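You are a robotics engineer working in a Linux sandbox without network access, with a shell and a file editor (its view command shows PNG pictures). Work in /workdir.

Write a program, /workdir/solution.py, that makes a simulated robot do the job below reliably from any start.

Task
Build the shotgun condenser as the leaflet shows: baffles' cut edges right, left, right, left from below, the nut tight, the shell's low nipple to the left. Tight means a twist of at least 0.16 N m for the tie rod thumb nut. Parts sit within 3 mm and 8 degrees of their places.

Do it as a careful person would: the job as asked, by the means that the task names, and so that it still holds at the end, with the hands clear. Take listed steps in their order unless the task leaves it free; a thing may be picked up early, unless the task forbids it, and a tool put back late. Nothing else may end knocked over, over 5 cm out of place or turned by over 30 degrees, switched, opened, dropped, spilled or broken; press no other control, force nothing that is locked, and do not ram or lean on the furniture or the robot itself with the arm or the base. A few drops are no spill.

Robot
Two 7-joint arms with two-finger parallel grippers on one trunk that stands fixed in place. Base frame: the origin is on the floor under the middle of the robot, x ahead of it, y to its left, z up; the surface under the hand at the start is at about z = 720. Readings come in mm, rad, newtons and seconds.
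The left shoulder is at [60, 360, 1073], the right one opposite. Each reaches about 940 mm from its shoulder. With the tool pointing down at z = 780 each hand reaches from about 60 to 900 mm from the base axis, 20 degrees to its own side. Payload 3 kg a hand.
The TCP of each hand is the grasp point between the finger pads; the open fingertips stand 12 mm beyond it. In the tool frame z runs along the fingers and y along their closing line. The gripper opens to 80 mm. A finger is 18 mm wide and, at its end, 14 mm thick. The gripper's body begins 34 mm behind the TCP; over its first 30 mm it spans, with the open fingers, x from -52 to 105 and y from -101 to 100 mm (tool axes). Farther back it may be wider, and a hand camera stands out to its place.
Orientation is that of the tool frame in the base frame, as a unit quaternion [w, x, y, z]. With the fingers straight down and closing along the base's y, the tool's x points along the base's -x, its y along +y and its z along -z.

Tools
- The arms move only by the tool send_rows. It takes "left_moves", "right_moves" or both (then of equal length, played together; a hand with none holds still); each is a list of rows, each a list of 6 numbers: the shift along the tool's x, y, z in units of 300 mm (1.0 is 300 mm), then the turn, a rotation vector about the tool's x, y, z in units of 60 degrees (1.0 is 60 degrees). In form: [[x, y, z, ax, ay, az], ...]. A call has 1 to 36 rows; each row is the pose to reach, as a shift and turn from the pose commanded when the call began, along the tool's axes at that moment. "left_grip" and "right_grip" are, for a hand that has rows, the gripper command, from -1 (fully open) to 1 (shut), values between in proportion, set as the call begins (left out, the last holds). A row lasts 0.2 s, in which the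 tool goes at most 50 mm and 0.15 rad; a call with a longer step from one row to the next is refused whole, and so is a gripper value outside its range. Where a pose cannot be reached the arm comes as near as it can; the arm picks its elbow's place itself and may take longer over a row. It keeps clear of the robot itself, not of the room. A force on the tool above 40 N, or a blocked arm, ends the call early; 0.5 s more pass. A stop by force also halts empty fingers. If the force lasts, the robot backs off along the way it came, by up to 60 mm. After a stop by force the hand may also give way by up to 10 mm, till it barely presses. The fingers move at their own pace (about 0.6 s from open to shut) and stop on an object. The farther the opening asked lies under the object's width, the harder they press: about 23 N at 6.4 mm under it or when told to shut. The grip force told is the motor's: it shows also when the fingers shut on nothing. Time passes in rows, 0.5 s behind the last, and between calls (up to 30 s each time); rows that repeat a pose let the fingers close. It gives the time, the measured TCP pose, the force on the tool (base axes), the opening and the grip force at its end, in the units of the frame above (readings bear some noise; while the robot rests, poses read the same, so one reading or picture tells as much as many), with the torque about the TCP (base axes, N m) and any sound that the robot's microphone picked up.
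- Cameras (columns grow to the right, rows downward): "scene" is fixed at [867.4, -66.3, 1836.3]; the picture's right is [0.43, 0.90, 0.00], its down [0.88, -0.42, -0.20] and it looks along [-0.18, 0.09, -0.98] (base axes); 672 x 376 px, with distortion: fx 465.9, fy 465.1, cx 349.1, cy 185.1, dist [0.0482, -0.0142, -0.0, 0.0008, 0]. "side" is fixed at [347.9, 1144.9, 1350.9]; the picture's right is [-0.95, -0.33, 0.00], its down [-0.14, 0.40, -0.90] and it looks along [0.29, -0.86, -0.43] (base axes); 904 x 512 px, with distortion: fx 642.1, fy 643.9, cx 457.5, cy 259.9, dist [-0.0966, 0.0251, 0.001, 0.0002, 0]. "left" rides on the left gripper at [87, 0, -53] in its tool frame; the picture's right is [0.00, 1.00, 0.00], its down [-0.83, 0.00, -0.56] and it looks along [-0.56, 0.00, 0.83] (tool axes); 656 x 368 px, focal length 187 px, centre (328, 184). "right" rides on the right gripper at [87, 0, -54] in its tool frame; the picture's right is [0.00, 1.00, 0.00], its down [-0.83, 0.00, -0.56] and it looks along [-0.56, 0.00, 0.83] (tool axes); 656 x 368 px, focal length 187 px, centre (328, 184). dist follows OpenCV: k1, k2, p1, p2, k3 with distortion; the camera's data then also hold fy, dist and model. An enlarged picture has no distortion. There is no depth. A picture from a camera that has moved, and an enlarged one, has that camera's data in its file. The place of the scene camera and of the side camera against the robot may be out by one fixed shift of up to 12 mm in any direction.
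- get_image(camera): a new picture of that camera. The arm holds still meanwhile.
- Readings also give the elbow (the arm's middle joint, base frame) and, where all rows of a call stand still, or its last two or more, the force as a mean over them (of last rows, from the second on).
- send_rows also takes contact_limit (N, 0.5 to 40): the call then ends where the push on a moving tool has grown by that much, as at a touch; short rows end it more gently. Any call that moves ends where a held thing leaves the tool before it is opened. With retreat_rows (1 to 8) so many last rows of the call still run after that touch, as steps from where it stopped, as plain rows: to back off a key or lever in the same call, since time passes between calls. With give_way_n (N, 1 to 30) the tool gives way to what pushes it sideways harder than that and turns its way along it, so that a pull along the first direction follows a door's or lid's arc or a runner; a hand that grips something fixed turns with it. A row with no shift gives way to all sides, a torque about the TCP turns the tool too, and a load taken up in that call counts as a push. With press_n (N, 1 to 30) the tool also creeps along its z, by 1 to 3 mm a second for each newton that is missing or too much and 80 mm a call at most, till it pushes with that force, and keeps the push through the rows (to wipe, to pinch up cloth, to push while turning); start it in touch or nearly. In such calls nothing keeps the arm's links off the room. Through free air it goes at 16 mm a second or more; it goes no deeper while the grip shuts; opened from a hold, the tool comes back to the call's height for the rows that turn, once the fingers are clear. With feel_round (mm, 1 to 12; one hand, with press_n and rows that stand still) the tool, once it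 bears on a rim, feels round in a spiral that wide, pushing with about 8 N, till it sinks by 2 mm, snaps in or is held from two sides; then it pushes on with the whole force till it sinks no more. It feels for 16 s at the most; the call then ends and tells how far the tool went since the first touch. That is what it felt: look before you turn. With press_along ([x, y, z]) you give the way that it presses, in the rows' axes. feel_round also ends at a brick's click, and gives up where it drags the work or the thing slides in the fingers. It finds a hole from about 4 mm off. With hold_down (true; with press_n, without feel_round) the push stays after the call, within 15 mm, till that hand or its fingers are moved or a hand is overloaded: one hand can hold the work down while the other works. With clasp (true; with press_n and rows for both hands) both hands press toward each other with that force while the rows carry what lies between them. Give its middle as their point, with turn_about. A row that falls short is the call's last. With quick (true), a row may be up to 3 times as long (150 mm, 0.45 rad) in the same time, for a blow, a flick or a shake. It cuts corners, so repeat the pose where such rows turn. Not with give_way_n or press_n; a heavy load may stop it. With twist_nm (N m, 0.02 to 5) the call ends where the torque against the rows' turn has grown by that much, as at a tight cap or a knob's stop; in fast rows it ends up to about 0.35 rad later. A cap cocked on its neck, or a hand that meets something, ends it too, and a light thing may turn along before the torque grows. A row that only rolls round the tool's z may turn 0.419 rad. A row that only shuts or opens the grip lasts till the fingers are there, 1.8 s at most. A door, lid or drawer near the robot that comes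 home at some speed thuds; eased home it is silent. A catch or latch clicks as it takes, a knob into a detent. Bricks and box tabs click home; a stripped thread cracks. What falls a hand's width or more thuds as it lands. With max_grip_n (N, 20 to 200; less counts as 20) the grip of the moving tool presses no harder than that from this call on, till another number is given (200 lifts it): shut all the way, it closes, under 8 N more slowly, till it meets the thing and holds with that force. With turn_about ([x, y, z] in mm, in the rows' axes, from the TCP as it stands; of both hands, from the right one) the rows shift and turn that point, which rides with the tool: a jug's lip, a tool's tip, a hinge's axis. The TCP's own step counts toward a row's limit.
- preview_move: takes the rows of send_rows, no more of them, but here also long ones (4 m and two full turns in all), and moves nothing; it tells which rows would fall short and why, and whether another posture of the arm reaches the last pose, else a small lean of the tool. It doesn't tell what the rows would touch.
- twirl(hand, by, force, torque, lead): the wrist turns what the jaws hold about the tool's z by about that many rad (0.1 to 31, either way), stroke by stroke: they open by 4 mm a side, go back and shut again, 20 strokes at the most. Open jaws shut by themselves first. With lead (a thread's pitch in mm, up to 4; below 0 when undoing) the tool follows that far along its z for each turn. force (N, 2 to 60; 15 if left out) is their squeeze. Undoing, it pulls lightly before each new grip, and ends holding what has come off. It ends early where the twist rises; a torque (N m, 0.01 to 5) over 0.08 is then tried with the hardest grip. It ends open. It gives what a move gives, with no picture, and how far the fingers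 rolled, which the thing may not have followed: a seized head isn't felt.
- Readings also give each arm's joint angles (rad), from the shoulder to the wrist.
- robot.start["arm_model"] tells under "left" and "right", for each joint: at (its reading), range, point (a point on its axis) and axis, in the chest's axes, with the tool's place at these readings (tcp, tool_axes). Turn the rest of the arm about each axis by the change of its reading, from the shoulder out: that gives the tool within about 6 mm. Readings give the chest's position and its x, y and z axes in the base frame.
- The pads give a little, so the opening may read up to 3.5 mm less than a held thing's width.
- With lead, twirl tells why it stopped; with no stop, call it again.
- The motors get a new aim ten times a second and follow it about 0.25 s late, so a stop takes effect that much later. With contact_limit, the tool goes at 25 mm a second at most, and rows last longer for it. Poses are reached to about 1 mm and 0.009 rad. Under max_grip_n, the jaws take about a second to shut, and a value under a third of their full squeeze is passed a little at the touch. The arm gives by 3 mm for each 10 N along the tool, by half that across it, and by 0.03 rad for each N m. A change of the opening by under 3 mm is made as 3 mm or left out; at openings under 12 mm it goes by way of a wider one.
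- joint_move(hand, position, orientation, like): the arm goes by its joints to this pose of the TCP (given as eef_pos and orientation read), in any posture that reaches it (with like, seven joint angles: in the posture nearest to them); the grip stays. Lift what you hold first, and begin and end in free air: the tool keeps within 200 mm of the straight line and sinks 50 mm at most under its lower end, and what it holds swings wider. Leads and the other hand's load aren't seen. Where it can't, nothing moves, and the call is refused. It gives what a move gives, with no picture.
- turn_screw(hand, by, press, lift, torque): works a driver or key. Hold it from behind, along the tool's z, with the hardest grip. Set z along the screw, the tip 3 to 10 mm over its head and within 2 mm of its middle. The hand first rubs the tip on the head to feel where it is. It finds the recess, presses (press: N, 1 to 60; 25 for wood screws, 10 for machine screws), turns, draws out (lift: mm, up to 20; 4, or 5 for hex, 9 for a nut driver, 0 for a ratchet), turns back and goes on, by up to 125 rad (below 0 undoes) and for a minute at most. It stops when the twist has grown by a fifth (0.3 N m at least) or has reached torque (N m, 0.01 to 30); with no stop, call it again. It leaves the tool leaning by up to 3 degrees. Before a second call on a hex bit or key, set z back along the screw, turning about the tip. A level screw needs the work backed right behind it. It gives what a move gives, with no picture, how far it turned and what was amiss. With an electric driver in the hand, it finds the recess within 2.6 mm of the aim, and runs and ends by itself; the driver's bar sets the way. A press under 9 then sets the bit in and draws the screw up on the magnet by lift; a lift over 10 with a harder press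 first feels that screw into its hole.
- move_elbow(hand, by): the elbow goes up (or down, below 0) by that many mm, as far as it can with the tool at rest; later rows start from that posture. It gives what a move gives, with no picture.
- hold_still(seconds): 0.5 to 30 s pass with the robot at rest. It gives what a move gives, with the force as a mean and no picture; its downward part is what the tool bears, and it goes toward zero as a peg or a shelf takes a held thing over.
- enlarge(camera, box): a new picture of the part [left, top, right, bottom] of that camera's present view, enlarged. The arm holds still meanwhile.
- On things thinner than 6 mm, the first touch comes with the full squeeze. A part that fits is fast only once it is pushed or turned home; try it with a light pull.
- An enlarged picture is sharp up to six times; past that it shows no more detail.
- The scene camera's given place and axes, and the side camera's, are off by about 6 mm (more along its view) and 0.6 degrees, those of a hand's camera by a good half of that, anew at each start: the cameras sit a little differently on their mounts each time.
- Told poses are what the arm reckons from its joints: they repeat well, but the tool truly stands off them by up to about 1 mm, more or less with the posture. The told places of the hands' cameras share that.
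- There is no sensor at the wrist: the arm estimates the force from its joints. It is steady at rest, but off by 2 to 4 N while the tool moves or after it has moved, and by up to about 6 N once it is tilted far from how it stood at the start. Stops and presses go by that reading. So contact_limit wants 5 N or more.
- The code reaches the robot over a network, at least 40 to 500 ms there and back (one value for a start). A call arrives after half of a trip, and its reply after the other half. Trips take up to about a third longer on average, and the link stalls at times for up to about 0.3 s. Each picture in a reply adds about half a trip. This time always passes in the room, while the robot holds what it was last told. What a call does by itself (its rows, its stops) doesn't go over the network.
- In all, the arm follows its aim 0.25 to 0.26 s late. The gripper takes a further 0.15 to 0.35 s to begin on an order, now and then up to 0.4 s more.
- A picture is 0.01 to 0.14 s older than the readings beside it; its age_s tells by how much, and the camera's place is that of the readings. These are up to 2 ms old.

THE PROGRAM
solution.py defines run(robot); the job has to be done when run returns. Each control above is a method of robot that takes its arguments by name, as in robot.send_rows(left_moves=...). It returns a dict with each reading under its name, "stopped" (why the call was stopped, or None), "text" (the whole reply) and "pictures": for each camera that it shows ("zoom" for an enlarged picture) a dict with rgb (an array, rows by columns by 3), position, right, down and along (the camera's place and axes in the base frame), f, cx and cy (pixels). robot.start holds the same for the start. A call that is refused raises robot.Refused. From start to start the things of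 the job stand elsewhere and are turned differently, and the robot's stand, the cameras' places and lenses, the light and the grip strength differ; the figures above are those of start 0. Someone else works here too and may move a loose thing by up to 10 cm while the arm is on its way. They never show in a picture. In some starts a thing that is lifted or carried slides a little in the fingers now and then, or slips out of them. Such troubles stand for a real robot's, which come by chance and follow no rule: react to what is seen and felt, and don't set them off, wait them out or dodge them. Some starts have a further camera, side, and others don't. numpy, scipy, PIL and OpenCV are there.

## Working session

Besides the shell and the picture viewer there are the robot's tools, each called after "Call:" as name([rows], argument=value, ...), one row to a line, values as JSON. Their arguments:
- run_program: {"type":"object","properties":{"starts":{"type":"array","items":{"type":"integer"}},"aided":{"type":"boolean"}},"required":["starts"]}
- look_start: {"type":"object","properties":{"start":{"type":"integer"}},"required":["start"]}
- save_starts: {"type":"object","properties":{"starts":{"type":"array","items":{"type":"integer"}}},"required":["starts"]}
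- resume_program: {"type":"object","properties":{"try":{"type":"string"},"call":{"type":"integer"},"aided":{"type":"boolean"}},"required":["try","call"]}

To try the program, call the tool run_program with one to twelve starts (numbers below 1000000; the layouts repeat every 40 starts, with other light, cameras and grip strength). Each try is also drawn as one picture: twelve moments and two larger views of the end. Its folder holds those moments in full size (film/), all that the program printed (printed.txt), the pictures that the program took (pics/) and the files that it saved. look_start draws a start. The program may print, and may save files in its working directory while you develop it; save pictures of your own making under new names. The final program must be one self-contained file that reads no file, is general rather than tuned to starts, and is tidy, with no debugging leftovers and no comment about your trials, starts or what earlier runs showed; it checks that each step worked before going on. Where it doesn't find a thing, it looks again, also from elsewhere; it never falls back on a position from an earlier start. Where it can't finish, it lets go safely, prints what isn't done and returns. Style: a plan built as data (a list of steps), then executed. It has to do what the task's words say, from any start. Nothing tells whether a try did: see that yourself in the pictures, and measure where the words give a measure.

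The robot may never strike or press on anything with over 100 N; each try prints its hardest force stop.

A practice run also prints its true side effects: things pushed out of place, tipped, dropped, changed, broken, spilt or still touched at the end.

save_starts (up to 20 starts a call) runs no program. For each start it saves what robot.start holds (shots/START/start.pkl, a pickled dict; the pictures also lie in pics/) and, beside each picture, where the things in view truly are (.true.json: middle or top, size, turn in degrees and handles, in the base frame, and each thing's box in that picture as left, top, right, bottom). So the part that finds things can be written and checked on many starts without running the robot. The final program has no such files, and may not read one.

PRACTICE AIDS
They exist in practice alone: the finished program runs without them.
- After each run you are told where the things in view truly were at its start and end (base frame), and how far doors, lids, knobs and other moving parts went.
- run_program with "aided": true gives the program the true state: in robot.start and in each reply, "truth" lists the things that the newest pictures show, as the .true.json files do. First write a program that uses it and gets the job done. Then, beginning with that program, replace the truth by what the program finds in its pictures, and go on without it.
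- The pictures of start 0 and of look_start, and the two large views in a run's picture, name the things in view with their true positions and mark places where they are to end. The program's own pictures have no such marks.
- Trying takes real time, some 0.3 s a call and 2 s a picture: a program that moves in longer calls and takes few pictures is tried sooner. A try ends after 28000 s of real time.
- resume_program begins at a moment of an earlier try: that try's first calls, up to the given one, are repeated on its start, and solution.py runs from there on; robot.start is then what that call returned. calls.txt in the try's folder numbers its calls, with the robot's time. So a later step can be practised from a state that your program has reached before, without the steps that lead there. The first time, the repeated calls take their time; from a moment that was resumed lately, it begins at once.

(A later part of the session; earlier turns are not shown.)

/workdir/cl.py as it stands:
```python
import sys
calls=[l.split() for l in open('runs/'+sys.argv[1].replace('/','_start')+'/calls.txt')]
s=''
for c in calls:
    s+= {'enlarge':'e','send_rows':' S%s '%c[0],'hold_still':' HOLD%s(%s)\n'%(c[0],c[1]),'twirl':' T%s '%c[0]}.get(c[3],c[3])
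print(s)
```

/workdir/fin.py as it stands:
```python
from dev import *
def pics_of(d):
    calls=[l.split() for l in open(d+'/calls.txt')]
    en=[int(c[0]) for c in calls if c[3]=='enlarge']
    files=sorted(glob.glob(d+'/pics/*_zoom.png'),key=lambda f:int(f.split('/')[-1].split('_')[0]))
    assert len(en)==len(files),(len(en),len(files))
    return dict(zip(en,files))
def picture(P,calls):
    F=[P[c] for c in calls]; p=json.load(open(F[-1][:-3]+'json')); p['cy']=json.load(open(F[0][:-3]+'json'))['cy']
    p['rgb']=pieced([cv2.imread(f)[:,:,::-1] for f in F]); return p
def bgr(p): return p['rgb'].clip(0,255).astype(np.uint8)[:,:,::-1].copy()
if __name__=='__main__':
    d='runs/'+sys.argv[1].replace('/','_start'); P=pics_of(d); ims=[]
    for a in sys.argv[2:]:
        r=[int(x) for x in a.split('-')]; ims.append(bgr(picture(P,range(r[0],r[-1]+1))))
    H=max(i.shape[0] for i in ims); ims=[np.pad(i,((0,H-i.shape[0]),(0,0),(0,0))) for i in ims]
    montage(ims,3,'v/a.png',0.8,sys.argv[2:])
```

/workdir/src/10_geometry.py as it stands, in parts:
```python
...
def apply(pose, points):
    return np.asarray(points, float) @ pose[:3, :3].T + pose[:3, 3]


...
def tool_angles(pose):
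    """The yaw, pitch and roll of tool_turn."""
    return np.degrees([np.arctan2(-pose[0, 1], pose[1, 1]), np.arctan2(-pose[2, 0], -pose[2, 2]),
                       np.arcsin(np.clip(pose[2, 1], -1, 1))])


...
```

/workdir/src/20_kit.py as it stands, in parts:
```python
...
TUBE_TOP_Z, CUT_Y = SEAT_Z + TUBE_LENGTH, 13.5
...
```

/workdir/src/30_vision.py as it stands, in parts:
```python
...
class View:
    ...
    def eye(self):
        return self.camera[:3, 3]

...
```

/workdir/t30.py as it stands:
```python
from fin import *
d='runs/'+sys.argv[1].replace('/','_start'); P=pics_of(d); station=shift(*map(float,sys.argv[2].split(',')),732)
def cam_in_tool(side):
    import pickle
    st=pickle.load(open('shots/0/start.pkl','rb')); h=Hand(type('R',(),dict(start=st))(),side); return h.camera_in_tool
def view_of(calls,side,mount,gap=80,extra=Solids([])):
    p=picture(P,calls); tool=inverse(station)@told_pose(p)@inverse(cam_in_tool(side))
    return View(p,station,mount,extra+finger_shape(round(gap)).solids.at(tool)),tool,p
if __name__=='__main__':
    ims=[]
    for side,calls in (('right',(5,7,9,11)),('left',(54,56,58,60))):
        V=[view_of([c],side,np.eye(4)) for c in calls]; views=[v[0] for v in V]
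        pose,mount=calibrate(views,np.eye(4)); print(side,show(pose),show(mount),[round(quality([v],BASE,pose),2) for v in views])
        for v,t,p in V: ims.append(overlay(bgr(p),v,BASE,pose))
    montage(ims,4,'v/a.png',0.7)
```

View /workdir/v/a.png

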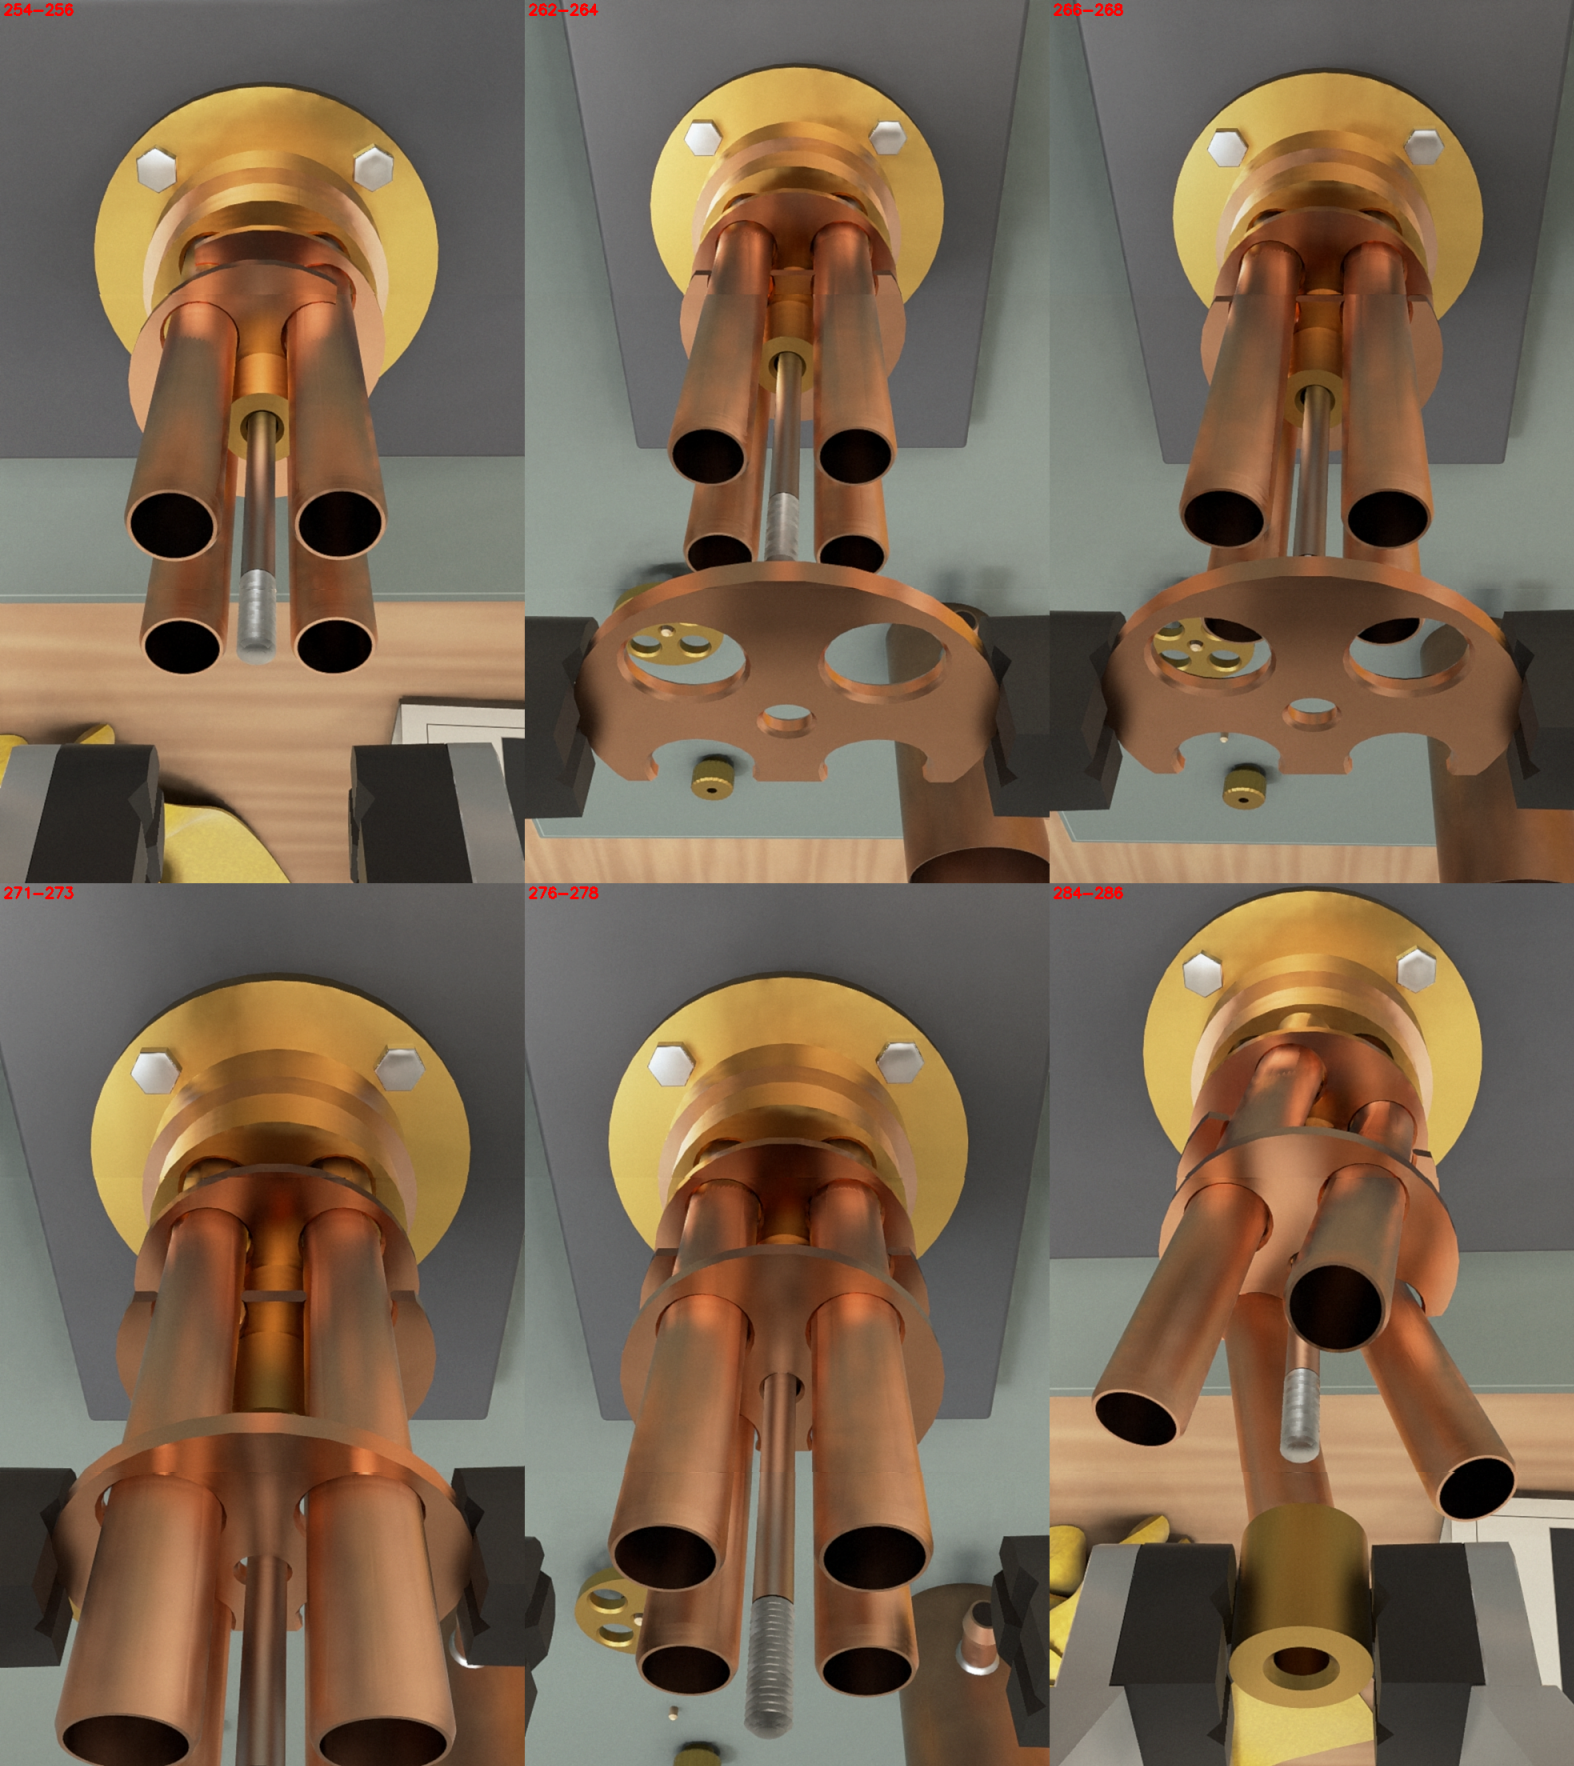

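```bash
cd /workdir && cat > t36.py <<'EOF'
import sys; sys.argv=['','024/75','685,55']
from t30 import *
for c in (256,264,268,273,278,280,286):
    v,tool,p=view_of([c],'left',np.eye(4)); print(c,'TCP',tool[:3,3],tool_angles(tool),'fingertips z',apply(tool,12*Z)[2].round(1),'tube tops',TUBE_TOP_Z)
EOF
python3 t36.py; grep -h "FEEL" runs/01[5-9]_start*/notes.txt runs/022_start*/notes.txt | cut -c1-260 | head -20; grep -A40 "STEP thumb nut tight" runs/022_start63/notes.txt | cut -c1-330
```

```text
256 TCP [  0.51   1.07 180.8 ] [ 0.28 -0.95  0.12] fingertips z 168.8 tube tops 139.0
264 TCP [  1.75   0.37 176.21] [-89.93  -0.07  -0.2 ] fingertips z 164.2 tube tops 139.0
268 TCP [  1.27   0.15 161.46] [-90.35   0.61  -0.92] fingertips z 149.5 tube tops 139.0
273 TCP [ -0.53  -1.1  116.98] [-90.56   0.23  -0.67] fingertips z 105.0 tube tops 139.0
278 TCP [ -0.48  -1.42 142.31] [-90.53   0.26  -0.67] fingertips z 130.3 tube tops 139.0
280 TCP [-57.14 194.62  61.24] [-15.26  -0.26  -0.16] fingertips z 49.2 tube tops 139.0
286 TCP [  0.89   2.24 181.21] [-0.1  -0.34 -0.14] fingertips z 169.2 tube tops 139.0
 861.6 c406 p136 FEEL ['the right tool went since the first touch: [-2.3, 0.5, -1.4]']
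 215.7 c105 p52 FEEL ['the left tool went since the first touch: [1.0, -2.2, -1.9]']
 824.2 c416 p151 FEEL ['the right tool went since the first touch: [-1.0, -1.0, 0.0]', 'stopped in row 3 (right hand): it sank and bears again, or is held from two sides; the commanded pose is now the measured one']
 483.2 c265 p100 FEEL ['the left tool went since the first touch: [-1.3, 0.3, -14.0]', 'stopped in row 3 (left hand): it sank and bears again, or is held from two sides; the commanded pose is now the measured one']
 387.0 c188 p97 FEEL ['the right tool went since the first touch: [-1.9, 1.8, -1.2]']
 648.4 c327 p129 FEEL ['the left tool went since the first touch: [-1.2, -0.1, -15.2]', 'stopped in row 3 (left hand): it sank and bears again, or is held from two sides; the commanded pose is now the measured one']
 127.8 c88 p58 FEEL ['the left tool went since the first touch: [-0.5, 2.2, -2.3]']
 877.9 c482 p202 FEEL ['the left tool went since the first touch: [-0.9, 0.3, 0.2]', 'stopped in row 3 (left hand): it sank and bears again, or is held from two sides; the commanded pose is now the measured one']
1373.7 c644 p256 FEEL ['the right tool went since the first touch: [0.5, -0.5, -25.2]']
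 386.4 c242 p115 FEEL ['the left tool went since the first touch: [-1.3, -0.4, 0.0]', 'stopped in row 3 (left hand): it sank and bears again, or is held from two sides; the commanded pose is now the measured one']
1567.0 c638 p445 FEEL ['the left tool went since the first touch: [2.4, 0.6, -0.5]', 'stops so far: 1, the hardest at 40 N']
1603.6 c653 p448 FEEL ['the left tool went since the first touch: [0.0, -2.6, 0.0]', 'stops so far: 1, the hardest at 40 N']
1693.8 c680 p453 FEEL ['the left tool went since the first touch: [-0.6, -2.0, -2.1]', 'stops so far: 1, the hardest at 40 N']
1729.9 c695 p456 FEEL ['the left tool went since the first touch: [2.3, 0.6, -1.7]', 'stops so far: 1, the hardest at 40 N']
1817.7 c733 p464 FEEL ['the left tool went since the first touch: [0.9, -1.9, -1.9]', 'stops so far: 1, the hardest at 40 N']
1853.3 c748 p467 FEEL ['the left tool went since the first touch: [3.2, 0.2, -1.1]', 'stops so far: 1, the hardest at 40 N']
1937.6 c782 p474 FEEL ['the left tool went since the first touch: [-0.1, -2.1, -1.9]', 'stops so far: 1, the hardest at 40 N']
 323.7 c196 p84 FEEL ['the left tool went since the first touch: [-0.7, 0.7, -14.0]', 'stopped in row 3 (left hand): it sank and bears again, or is held from two sides; the commanded pose is now the measured one']
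 389.9 c232 p92 FEEL ['the left tool went since the first touch: [-0.7, 0.9, -14.8]', 'stopped in row 3 (left hand): it sank and bears again, or is held from two sides; the commanded pose is now the measured one']
 456.9 c268 p100 FEEL ['the left tool went since the first touch: [-1.1, 0.7, 0.1]', 'stopped in row 3 (left hand): it sank and bears again, or is held from two sides; the commanded pose is now the measured one']
 576.0 c344 p120 STEP thumb nut tight
 576.0 c344 p120 wall 1282.37 cpu 179.4
 585.2 c349 p121 base 0.74 [0.43 -0.31 -0.07] [-0.00 -0.03 0.10]
 617.8 c351 p121 TOLD twirl ['fingers rolled: 7.505', 'strokes: 4']
 617.8 c351 p121 twirl [0.4 0.7 155.2 132.3 118.5 1.5] 35.0 ['fingers rolled: 7.505', 'strokes: 4']
 651.0 c353 p121 twirl [0.1 0.1 155.3 132.4 118.6 1.5] 36.0 ['fingers rolled: 7.505', 'strokes: 4']
 683.7 c355 p121 twirl [-0.2 0.5 156.0 132.8 118.9 1.9] 36.0 ['fingers rolled: 7.505', 'strokes: 4']
 716.7 c357 p121 twirl [-0.1 0.7 156.7 131.9 119.1 1.2] 35.0 ['fingers rolled: 7.505', 'strokes: 4']
 749.2 c359 p121 twirl [-0.3 0.4 155.8 132.1 119.6 1.4] 35.7 ['fingers rolled: 7.505', 'strokes: 4']
 789.7 c361 p121 twirl [0.3 -1.8 157.5 131.3 119.8 0.5] 35.0 ['fingers rolled: 7.505', 'strokes: 5']
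 835.8 c363 p121 twirl [0.4 0.6 157.7 -171.9 53.1 -3.7] 35.0 ['fingers rolled: 7.505', 'strokes: 6']
 838.7 c364 p121 SHORT [0.2 -0.0 156.7 92.5 153.3 -1.1] [-1.4 1.2 157.3 -167.7 -64.1 -0.5] 5 [0.414, 1.323, 0.182, 0.401, -0.187, 1.428, -1.922]
 838.7 c364 p121 MISHAP the arm fell short
 845.6 c370 p122 base 0.75 [-0.29 0.02 0.19] [-0.03 -0.07 0.00]
 893.0 c372 p122 twirl [0.4 -1.0 157.4 131.1 121.6 1.0] 35.0 ['fingers rolled: 7.505', 'strokes: 6']
 930.0 c374 p122 twirl [-0.3 1.1 158.3 132.3 119.1 1.7] 35.0 ['fingers rolled: 7.505', 'strokes: 4']
 961.3 c376 p122 TOLD twirl ['stopped: the twist at the wrist rose to the torque asked for']
 961.3 c376 p122 STOP twirl the twist at the wrist rose to the torque asked for
 961.3 c376 p122 twirl [-0.9 0.4 158.0 167.1 65.1 2.3] 35.7 ['fingers rolled: 5.096', 'strokes: 4', 'stopped: the twist at the wrist rose to the torque asked for']
 968.4 c379 p122 roll 0.18 11.97 21.7 36.1 [-0.06, -0.08, -0.07] None
 975.3 c380 p122 roll 0.6 74.62 21.7 35.5 [-0.06, 0.04, 0.08] None
1010.7 c383 p122 STOP twirl the twist at the wrist rose to the torque asked for
1010.7 c383 p122 twirl [-0.4 0.8 156.5 147.2 101.3 1.7] 34.6 ['fingers rolled: 4.573', 'strokes: 4', 'stopped: the twist at the wrist rose to the torque asked for']
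1016.2 c386 p122 TOLD send_rows ['stopped in row 2 (left hand): the torque grew by the amount asked; the commanded pose is now the measured one']
1016.2 c386 p122 STOP send_rows stopped in row 2 (left hand): the torque grew by the amount asked; the
1016.2 c386 p122 roll 0.18 0.61 21.7 36.0 [0.09, 0.09, -0.07] stopped in row 2 (left hand): the torque grew by the amount asked; the commanded pose is now the measured one
1023.1 c387 p122 roll 0.6 74.74 22.0 35.6 [0.05, -0.05, -0.13] None
1028.8 c393 p123 base 0.75 [-0.12 -0.04 -0.11] [-0.00 -0.04 0.16]
1028.8 c393 p123 seat 0.74[-0.1 -0.1 -0.1 0.0 -0.3 -0.0] 0.74[-0.1 -0.1 -0.1 0.0 -0.3 -0.0]
1028.8 c393 p123 STEP shell, low nipple left
1028.8 c393 p123 wall 2629.15 cpu 181.59
1028.8 c393 p123 choose 21.33 right [17.2 -285.4 0.0 0.0 -0.0 -94.1] pick [-64.00 8.00 0.00] hold [-0.50 -0.30 99.00] 8 open 66.4 drop [30.00 8.00 -0.00] [0.00 -0.00 36.00] seat 0
1046.9 c396 p124 confirm shell 0.79 [17.2 -285.4 0.0 0.0 -0.0 -94.1] -> [17.1 -285.3 -0.0 0.0 -0.0 -94.5]
1054.2 c398 p124 gap 53.9 36.4
1054.2 c398 p124 convey [122, 126, 126, 126, 126, 126, 130, 148, 148, 224, 262, 266, 266, 266, 266]
1059.7 c402 p125 fits 0.88[-0.4 0.3 0.2 0.0 0.1 -0.1] 0.88[-0.4 0.3 0.2 0.0 0.1 -0.2] 0.88[-0.4 0.4 0.2 0.0 0.1 -0.4]
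1059.7 c402 p125 base 0.86 [-0.27 0.20 -0.32] [0.01 -0.02 -0.22]
1059.7 c402 p125 miss [-0.52 0.41 18.98] [-0.10 0.25 -0.05]
1063.3 c406 p126 fits 0.87[-0.0 0.0 0.0 0.0 0.0 -0.0] 0.87[-0.0 0.0 0.0 0.0 0.0 -0.1] 0.87[-0.1 0.0 0.0 0.0 0.0 -0.1]
1063.3 c406 p126 base 0.85 [-0.06 -0.08 0.01] [0.01 -0.02 -0.16]
1063.3 c406 p126 miss [0.58 0.46 -0.19] [0.07 -0.26 -0.09]
```

```bash
cd /workdir && python3 cl.py 024/68 | tail -4; python3 fin.py 024/74 346-348 350-352 373-375 403-405 419-421
```

```text
 S179  S180  S181 eeeeeee S189 e S191 e S193  S194  S195 eee S199 eee S203  S204  S205 eee S209 e S211  S212  S213 eee S217 eee S221 ee S224  S225 eee S229 e S231  S232  S233 eee S237 eee S241  S242  S243 eee S247 e S249  S250  S251 eee S255 ee S258  S259 eee S263 e S265  S266  S267  S268 eee S272 eee S276  S277  S278 eee S282 e S284  S285  S286 eee S290  S291 eee S295  S296 eee S300 e S302  HOLD303(508.0)
 S304  S305 e HOLD307(521.2)
 S308  S309 eeeeeeeee S319 e S321 e S323  S324  S325 ee S328 ee S331 ee S334  S335  S336  S337 e S339  S340  S341 eee S345  S346  S347 eee S351 e S353  S354  S355  S356  HOLD357(655.8)
 S358  S359 eeeeeeeeeeeeeeeee S377 e S379 e S381  S382  S383 eee S387 ee S390  S391 eee S395  S396 e S398  S399  S400 eeeee S406 eee S410  S411  S412 eee S416 e S418  S419  S420 eee S424 eee S428 ee S431  S432 eee S436 eee S440  T441  S442  T443  S444  T445  S446  T447  S448  T449  S450  T451  S452  S453  S454  S455  S456  S457  S458 eee S462 e S464  S465  S466 eee S470 eee S474  S475 ee S478  S479 ee S482 e S484  S485  S486 eee S490 ee S493  S494 eee S498 
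```

View /workdir/v/a.png

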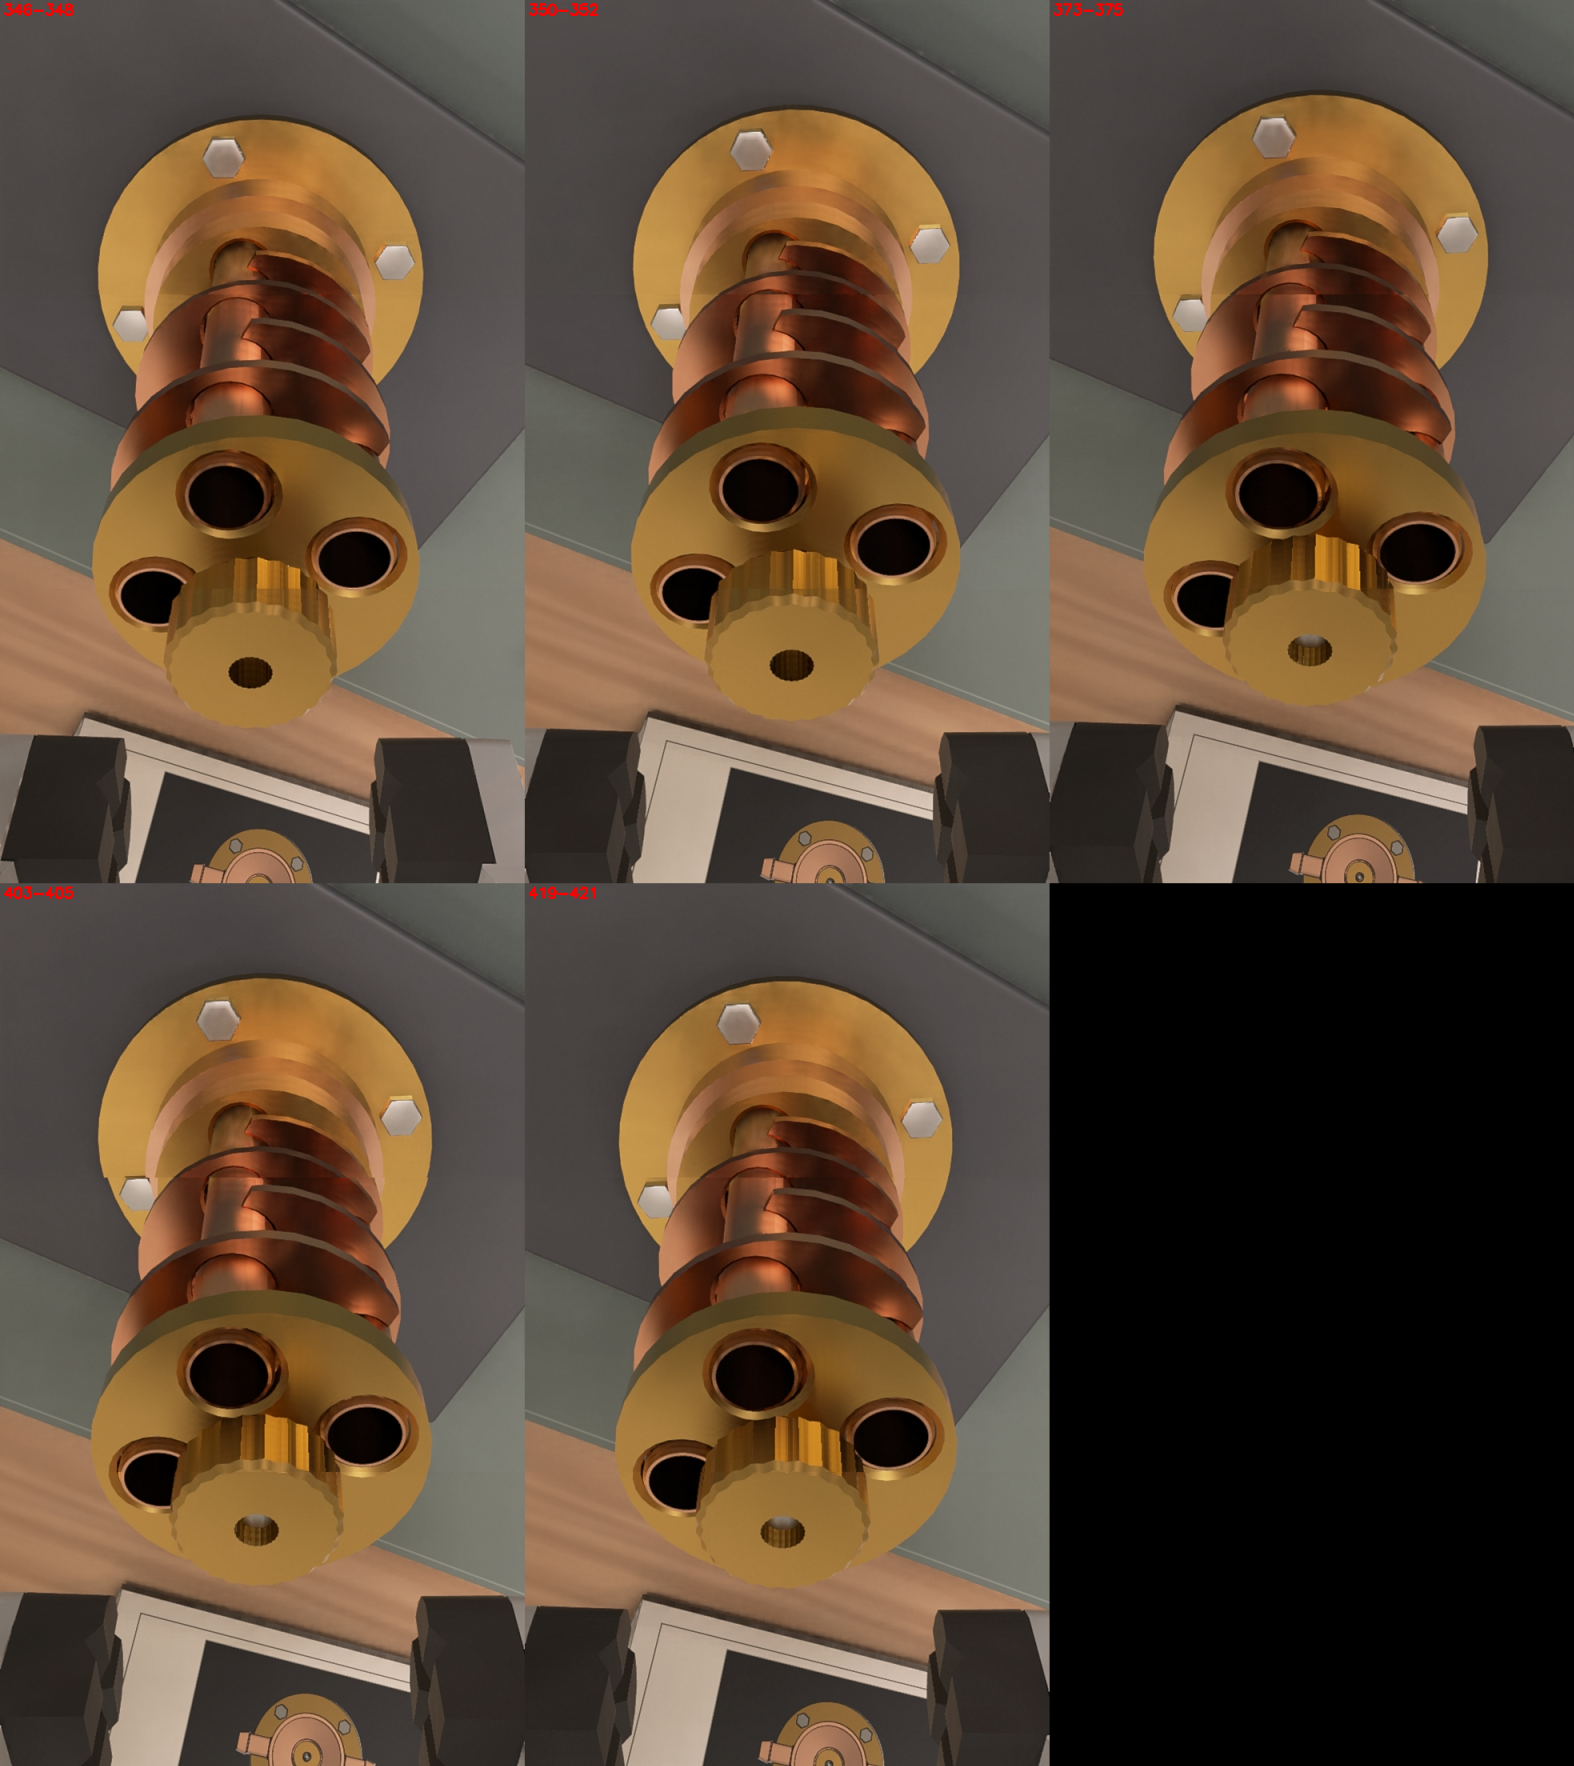

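```bash
cd /workdir && python3 - <<'EOF'
import pickle,json
st=pickle.load(open('shots/0/start.pkl','rb'))
for s in ('left','right'):
    m=st['arm_model'][s]; print(s,json.dumps(m)[:1500])
EOF
grep -h "SHORT" runs/01[4-9]_start*/notes.txt runs/022_start*/notes.txt | cut -c1-220 | head -30; grep -h -B3 "SHORT" runs/0[12]*_start*/notes.txt | grep -A3 " twirl \[" | cut -c1-220 | head -30
```

```text
left {"at": [0.01588, 0.08081, 0.00401, 2.20924, 0.00017, 0.8491, 0.02059], "range": [[-2.86234, 2.86234], [-1.72788, 1.72788], [-2.86234, 2.86234], [0.10472, 3.03687], [-2.86234, 2.86234], [-0.57596, 3.12414], [-3.64774, 2.07694]], "point": [[60.0, 360.0, 0.0], [60.0, 360.0, 0.0], [85.5, 359.6, 315.0], [167.7, 358.0, 308.3], [510.9, 351.1, 117.4], [510.9, 351.1, 117.4], [599.1, 349.3, 10.6]], "axis": [[0.0, 0.0, -1.0], [0.0159, 0.9999, 0.0], [-0.0806, 0.0013, -0.9967], [0.0198, 0.9998, -0.0003], [-0.7522, 0.0151, 0.6588], [0.0197, 0.9998, -0.0005], [-0.0024, 0.0005, 1.0]], "slides": [false, false, false, false, false, false, false], "tcp": [599.4, 349.3, -89.4], "tool_axes": [[-1.0, -0.0009, -0.0024], [-0.0009, 1.0, -0.0005], [0.0024, -0.0005, -1.0]]}
right {"at": [0.19181, 0.03264, 0.08168, 2.13838, -0.00297, 0.9711, 0.27611], "range": [[-2.86234, 2.86234], [-1.72788, 1.72788], [-2.86234, 2.86234], [0.10472, 3.03687], [-2.86234, 2.86234], [-0.57596, 3.12414], [-3.64774, 2.07694]], "point": [[60.0, -360.0, 0.0], [60.0, -360.0, 0.0], [70.1, -358.0, 315.8], [149.5, -335.8, 313.2], [499.4, -237.2, 164.4], [499.4, -237.2, 164.4], [584.0, -213.2, 57.4]], "axis": [[0.0, 0.0, 1.0], [-0.1907, 0.9817, 0.0], [0.032, 0.0062, 0.9995], [-0.2702, 0.9628, 0.0027], [0.7942, 0.2244, -0.5646], [-0.2717, 0.9624, 0.0003], [-0.0004, 0.0002, -1.0]], "slides": [false, false, false, false, false, false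, false], "tcp": [584.0, -213.2, -42.6], "tool_axes": [[-1.0, 0.0009, 0.0004], [0.0009, 1.0, 0.0002], [-0.0004, 0.0002, -1.0]]}
 111.1 c75 p43 SHORT [11.2 11.3 162.6 155.5 90.0 0.8] [10.7 10.2 159.8 155.6 90.0 0.7] 0 [0.035, 0.695, 0.586, 1.67, -0.468, 0.915, -1.286]
 916.6 c395 p118 SHORT [1.1 -0.0 183.9 46.4 -173.8 0.2] [0.9 0.6 187.2 -46.7 173.7 -0.1] 0 [0.419, 0.576, 0.173, 1.656, -0.122, 0.92, 0.11]
 148.4 c93 p49 SHORT [10.3 -11.4 135.1 -90.1 -155.8 -0.6] [11.6 -12.3 138.0 89.9 155.9 1.2] 0 [0.19, 0.871, 0.457, 1.365, -0.426, 1.002, -0.309]
 177.0 c113 p54 SHORT [-10.5 -11.2 133.2 46.5 -173.6 -0.6] [-10.0 -12.1 136.2 46.5 -173.8 -0.6] 0 [0.363, 0.766, 0.222, 1.484, -0.197, 0.92, 1.166]
 180.4 c117 p55 SHORT [-10.2 -11.7 161.4 46.6 -173.8 -0.6] [-11.1 -11.0 158.0 46.5 -173.8 -0.8] 0 [0.36, 0.728, 0.225, 1.487, -0.188, 0.955, 1.161]
 891.7 c361 p110 SHORT [0.6 -1.8 130.5 23.5 -177.9 -1.2] [0.4 -0.9 133.5 23.5 -177.8 -1.2] 0 [0.456, 0.784, 0.091, 1.436, -0.065, 0.932, 0.3]
 921.3 c380 p115 SHORT [0.0 -1.7 183.9 -46.3 173.8 -0.0] [-1.0 -1.7 187.3 -46.0 173.7 -0.3] 0 [0.431, 0.698, 0.127, 1.443, -0.105, 1.004, 0.073]
 925.2 c384 p116 SHORT [-0.6 -1.5 212.4 -45.9 173.7 -0.2] [-0.5 -1.9 208.3 -46.0 173.7 -0.3] 0 [0.429, 0.672, 0.131, 1.429, -0.101, 1.042, 0.07]
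 177.5 c92 p56 SHORT [11.9 9.9 160.4 -155.6 -90.2 -0.2] [9.7 10.9 157.5 -155.6 -90.1 0.1] 0 [0.059, 0.841, 0.588, 1.422, -0.501, 1.033, -1.339]
 262.1 c148 p70 SHORT [-12.1 12.4 133.4 -68.7 -166.3 0.4] [-12.2 12.3 136.5 -69.0 -166.2 0.3] 0 [0.213, 0.747, 0.363, 1.553, -0.307, 0.901, -0.106]
 885.1 c386 p125 SHORT [0.0 0.0 232.0 46.6 -173.9 -0.0] [0.5 1.6 229.5 46.1 -173.7 0.5] 0 [0.414, 0.67, 0.155, 1.375, -0.108, 1.114, 0.066]
 897.3 c398 p128 SHORT [-0.0 0.4 210.8 46.5 -172.9 0.7] [-0.3 1.9 207.6 46.5 -172.9 0.6] 0 [0.415, 0.698, 0.154, 1.382, -0.113, 1.091, 0.063]
 142.0 c76 p46 SHORT [11.0 10.0 134.9 -155.6 -89.9 -0.4] [12.4 11.4 137.8 -155.5 -90.0 -0.3] 0 [0.031, 0.949, 0.553, 1.264, -0.515, 1.072, -1.442]
 183.5 c96 p51 SHORT [10.9 -11.6 134.7 -89.7 -155.5 1.2] [12.3 -10.7 137.8 -90.0 -155.5 1.1] 0 [0.154, 0.951, 0.421, 1.201, -0.375, 1.075, -0.447]
 215.3 c116 p56 SHORT [-10.3 -10.3 134.4 -46.6 173.8 -0.8] [-10.3 -11.0 137.5 -47.1 173.5 -0.7] 0 [0.323, 0.819, 0.161, 1.375, -0.138, 0.953, 1.049]
 244.6 c136 p61 SHORT [-13.0 12.8 134.1 -68.5 -166.2 0.8] [-12.1 13.3 137.4 68.2 166.6 -0.4] 0 [0.141, 0.812, 0.356, 1.433, -0.309, 0.955, -0.195]
 249.0 c140 p62 SHORT [-12.2 12.9 162.4 -68.2 -166.5 0.5] [-13.1 13.1 159.5 -68.0 -166.6 0.6] 0 [0.138, 0.777, 0.365, 1.433, -0.297, 0.99, -0.201]
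 587.2 c314 p116 SHORT [-126.0 -120.5 8.9 -55.1 171.4 -0.0] [-124.9 -121.2 13.0 -54.7 171.4 -0.2] 0 [0.654, 0.925, 0.005, 1.532, -0.007, 0.684, 1.286]
 593.6 c316 p116 SHORT [0.0 0.0 178.4 109.6 -142.8 -0.0] [0.2 0.1 174.6 109.4 -142.7 -0.2] 0 [0.531, 0.791, -0.15, 1.321, 0.126, 1.045, 1.676]
 613.6 c326 p118 SHORT [110.2 433.4 177.5 74.6 -163.8 -0.0] [111.0 432.0 180.2 -74.7 163.7 0.4] 0 [-0.094, 1.054, -0.14, 0.831, 0.122, 1.264, 0.661]
 189.9 c96 p55 SHORT [10.6 11.1 162.5 -155.7 -89.7 -0.3] [9.9 10.2 159.5 -155.8 -89.7 -0.2] 0 [-0.117, 0.651, 0.77, 1.847, -0.583, 0.888, -1.164]
 288.7 c134 p69 SHORT [11.1 -12.0 162.2 90.1 155.8 0.4] [11.4 -11.8 159.2 90.1 155.7 0.3] 0 [0.03, 0.634, 0.641, 1.798, -0.485, 0.873, -0.152]
1232.2 c473 p339 SHORT [-206.2 -454.6 316.8 0.1 179.8 -0.1] [-204.5 -456.1 314.5 -0.5 179.5 0.3] 0 [0.017, -0.688, -0.286, 2.747, -0.202, 1.065, -0.115]
2236.1 c834 p648 SHORT [-60.0 240.0 260.0 0.0 180.0 0.0] [-62.4 241.1 263.1 0.6 -179.8 -0.5] 0 [0.883, 0.792, 0.056, 1.073, -0.031, 1.274, 0.925]
3245.8 c1243 p1003 SHORT [-206.2 -454.6 316.8 0.1 179.8 -0.1] [-207.6 -453.0 319.0 0.1 179.8 -0.6] 0 [0.351, -0.801, -0.578, 2.728, -0.447, 1.166, 0.112]
3509.2 c1345 p1089 SHORT [-90.0 -25.0 260.0 0.0 -180.0 -0.0] [-92.9 -24.4 258.9 -0.5 -179.8 -0.6] 0 [-1.161, -1.096, 1.538, 1.972, 1.11, 1.426, 0.03]
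3871.5 c1479 p1202 SHORT [-125.0 -800.0 260.0 0.0 180.0 0.0] [-127.7 -799.2 261.8 0.4 180.0 -0.1] 0 [-0.34, 0.236, -0.513, 2.005, 0.141, 0.937, -0.922]
4602.7 c1769 p1463 SHORT [-60.0 240.0 260.0 0.0 180.0 0.0] [-59.7 230.9 260.3 -0.1 -179.9 0.1] 0 [0.449, 0.916, 0.796, 1.103, -0.616, 1.349, 1.159]
 126.2 c75 p43 SHORT [12.4 9.9 162.1 -155.8 -89.3 0.7] [10.7 11.7 159.5 -155.8 -89.1 1.1] 0 [0.222, 0.894, 0.607, 1.333, -0.518, 1.087, -1.208]
 789.4 c324 p223 SHORT [-85.0 -560.0 300.0 0.0 180.0 0.0] [-84.2 -559.2 303.1 0.3 -179.8 0.4] 0 [-0.171, 0.117, -0.379, 2.026, 0.047, 1.009, -0.576]
 690.0 c348 p119 TOLD twirl ['fingers rolled: 17.977', 'strokes: 7']
 690.0 c348 p119 twirl [-0.2 -0.3 153.9 146.1 105.0 -0.5] 35.3 ['fingers rolled: 17.977', 'strokes: 7']
 758.4 c350 p119 twirl [-0.2 -0.8 154.9 -154.3 -91.3 -0.1] 34.9 ['fingers rolled: 18.151', 'strokes: 7']
 761.1 c351 p119 SHORT [-0.0 -0.2 155.9 -124.9 129.5 -0.2] [-1.3 -0.9 155.0 -169.5 -59.2 -0.1] 9 [1.648, 1.552, -1.609, 2.049, 1.543, 1.6, 2.07]
 761.1 c351 p119 MISHAP the arm fell short
 765.0 c353 p119 SHORT [-0.3 -0.2 180.1 -94.0 153.5 -0.1] [-1.1 -0.1 180.3 -169.5 -59.2 -0.1] 6 [1.644, 1.546, -1.66, 2.039, 1.515, 1.644, 2.073]
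--
 749.2 c359 p121 twirl [-0.3 0.4 155.8 132.1 119.6 1.4] 35.7 ['fingers rolled: 7.505', 'strokes: 4']
 789.7 c361 p121 twirl [0.3 -1.8 157.5 131.3 119.8 0.5] 35.0 ['fingers rolled: 7.505', 'strokes: 5']
 835.8 c363 p121 twirl [0.4 0.6 157.7 -171.9 53.1 -3.7] 35.0 ['fingers rolled: 7.505', 'strokes: 6']
 838.7 c364 p121 SHORT [0.2 -0.0 156.7 92.5 153.3 -1.1] [-1.4 1.2 157.3 -167.7 -64.1 -0.5] 5 [0.414, 1.323, 0.182, 0.401, -0.187, 1.428, -1.922]
--
1063.3 c406 p126 miss [0.58 0.46 -0.19] [0.07 -0.26 -0.09]
```

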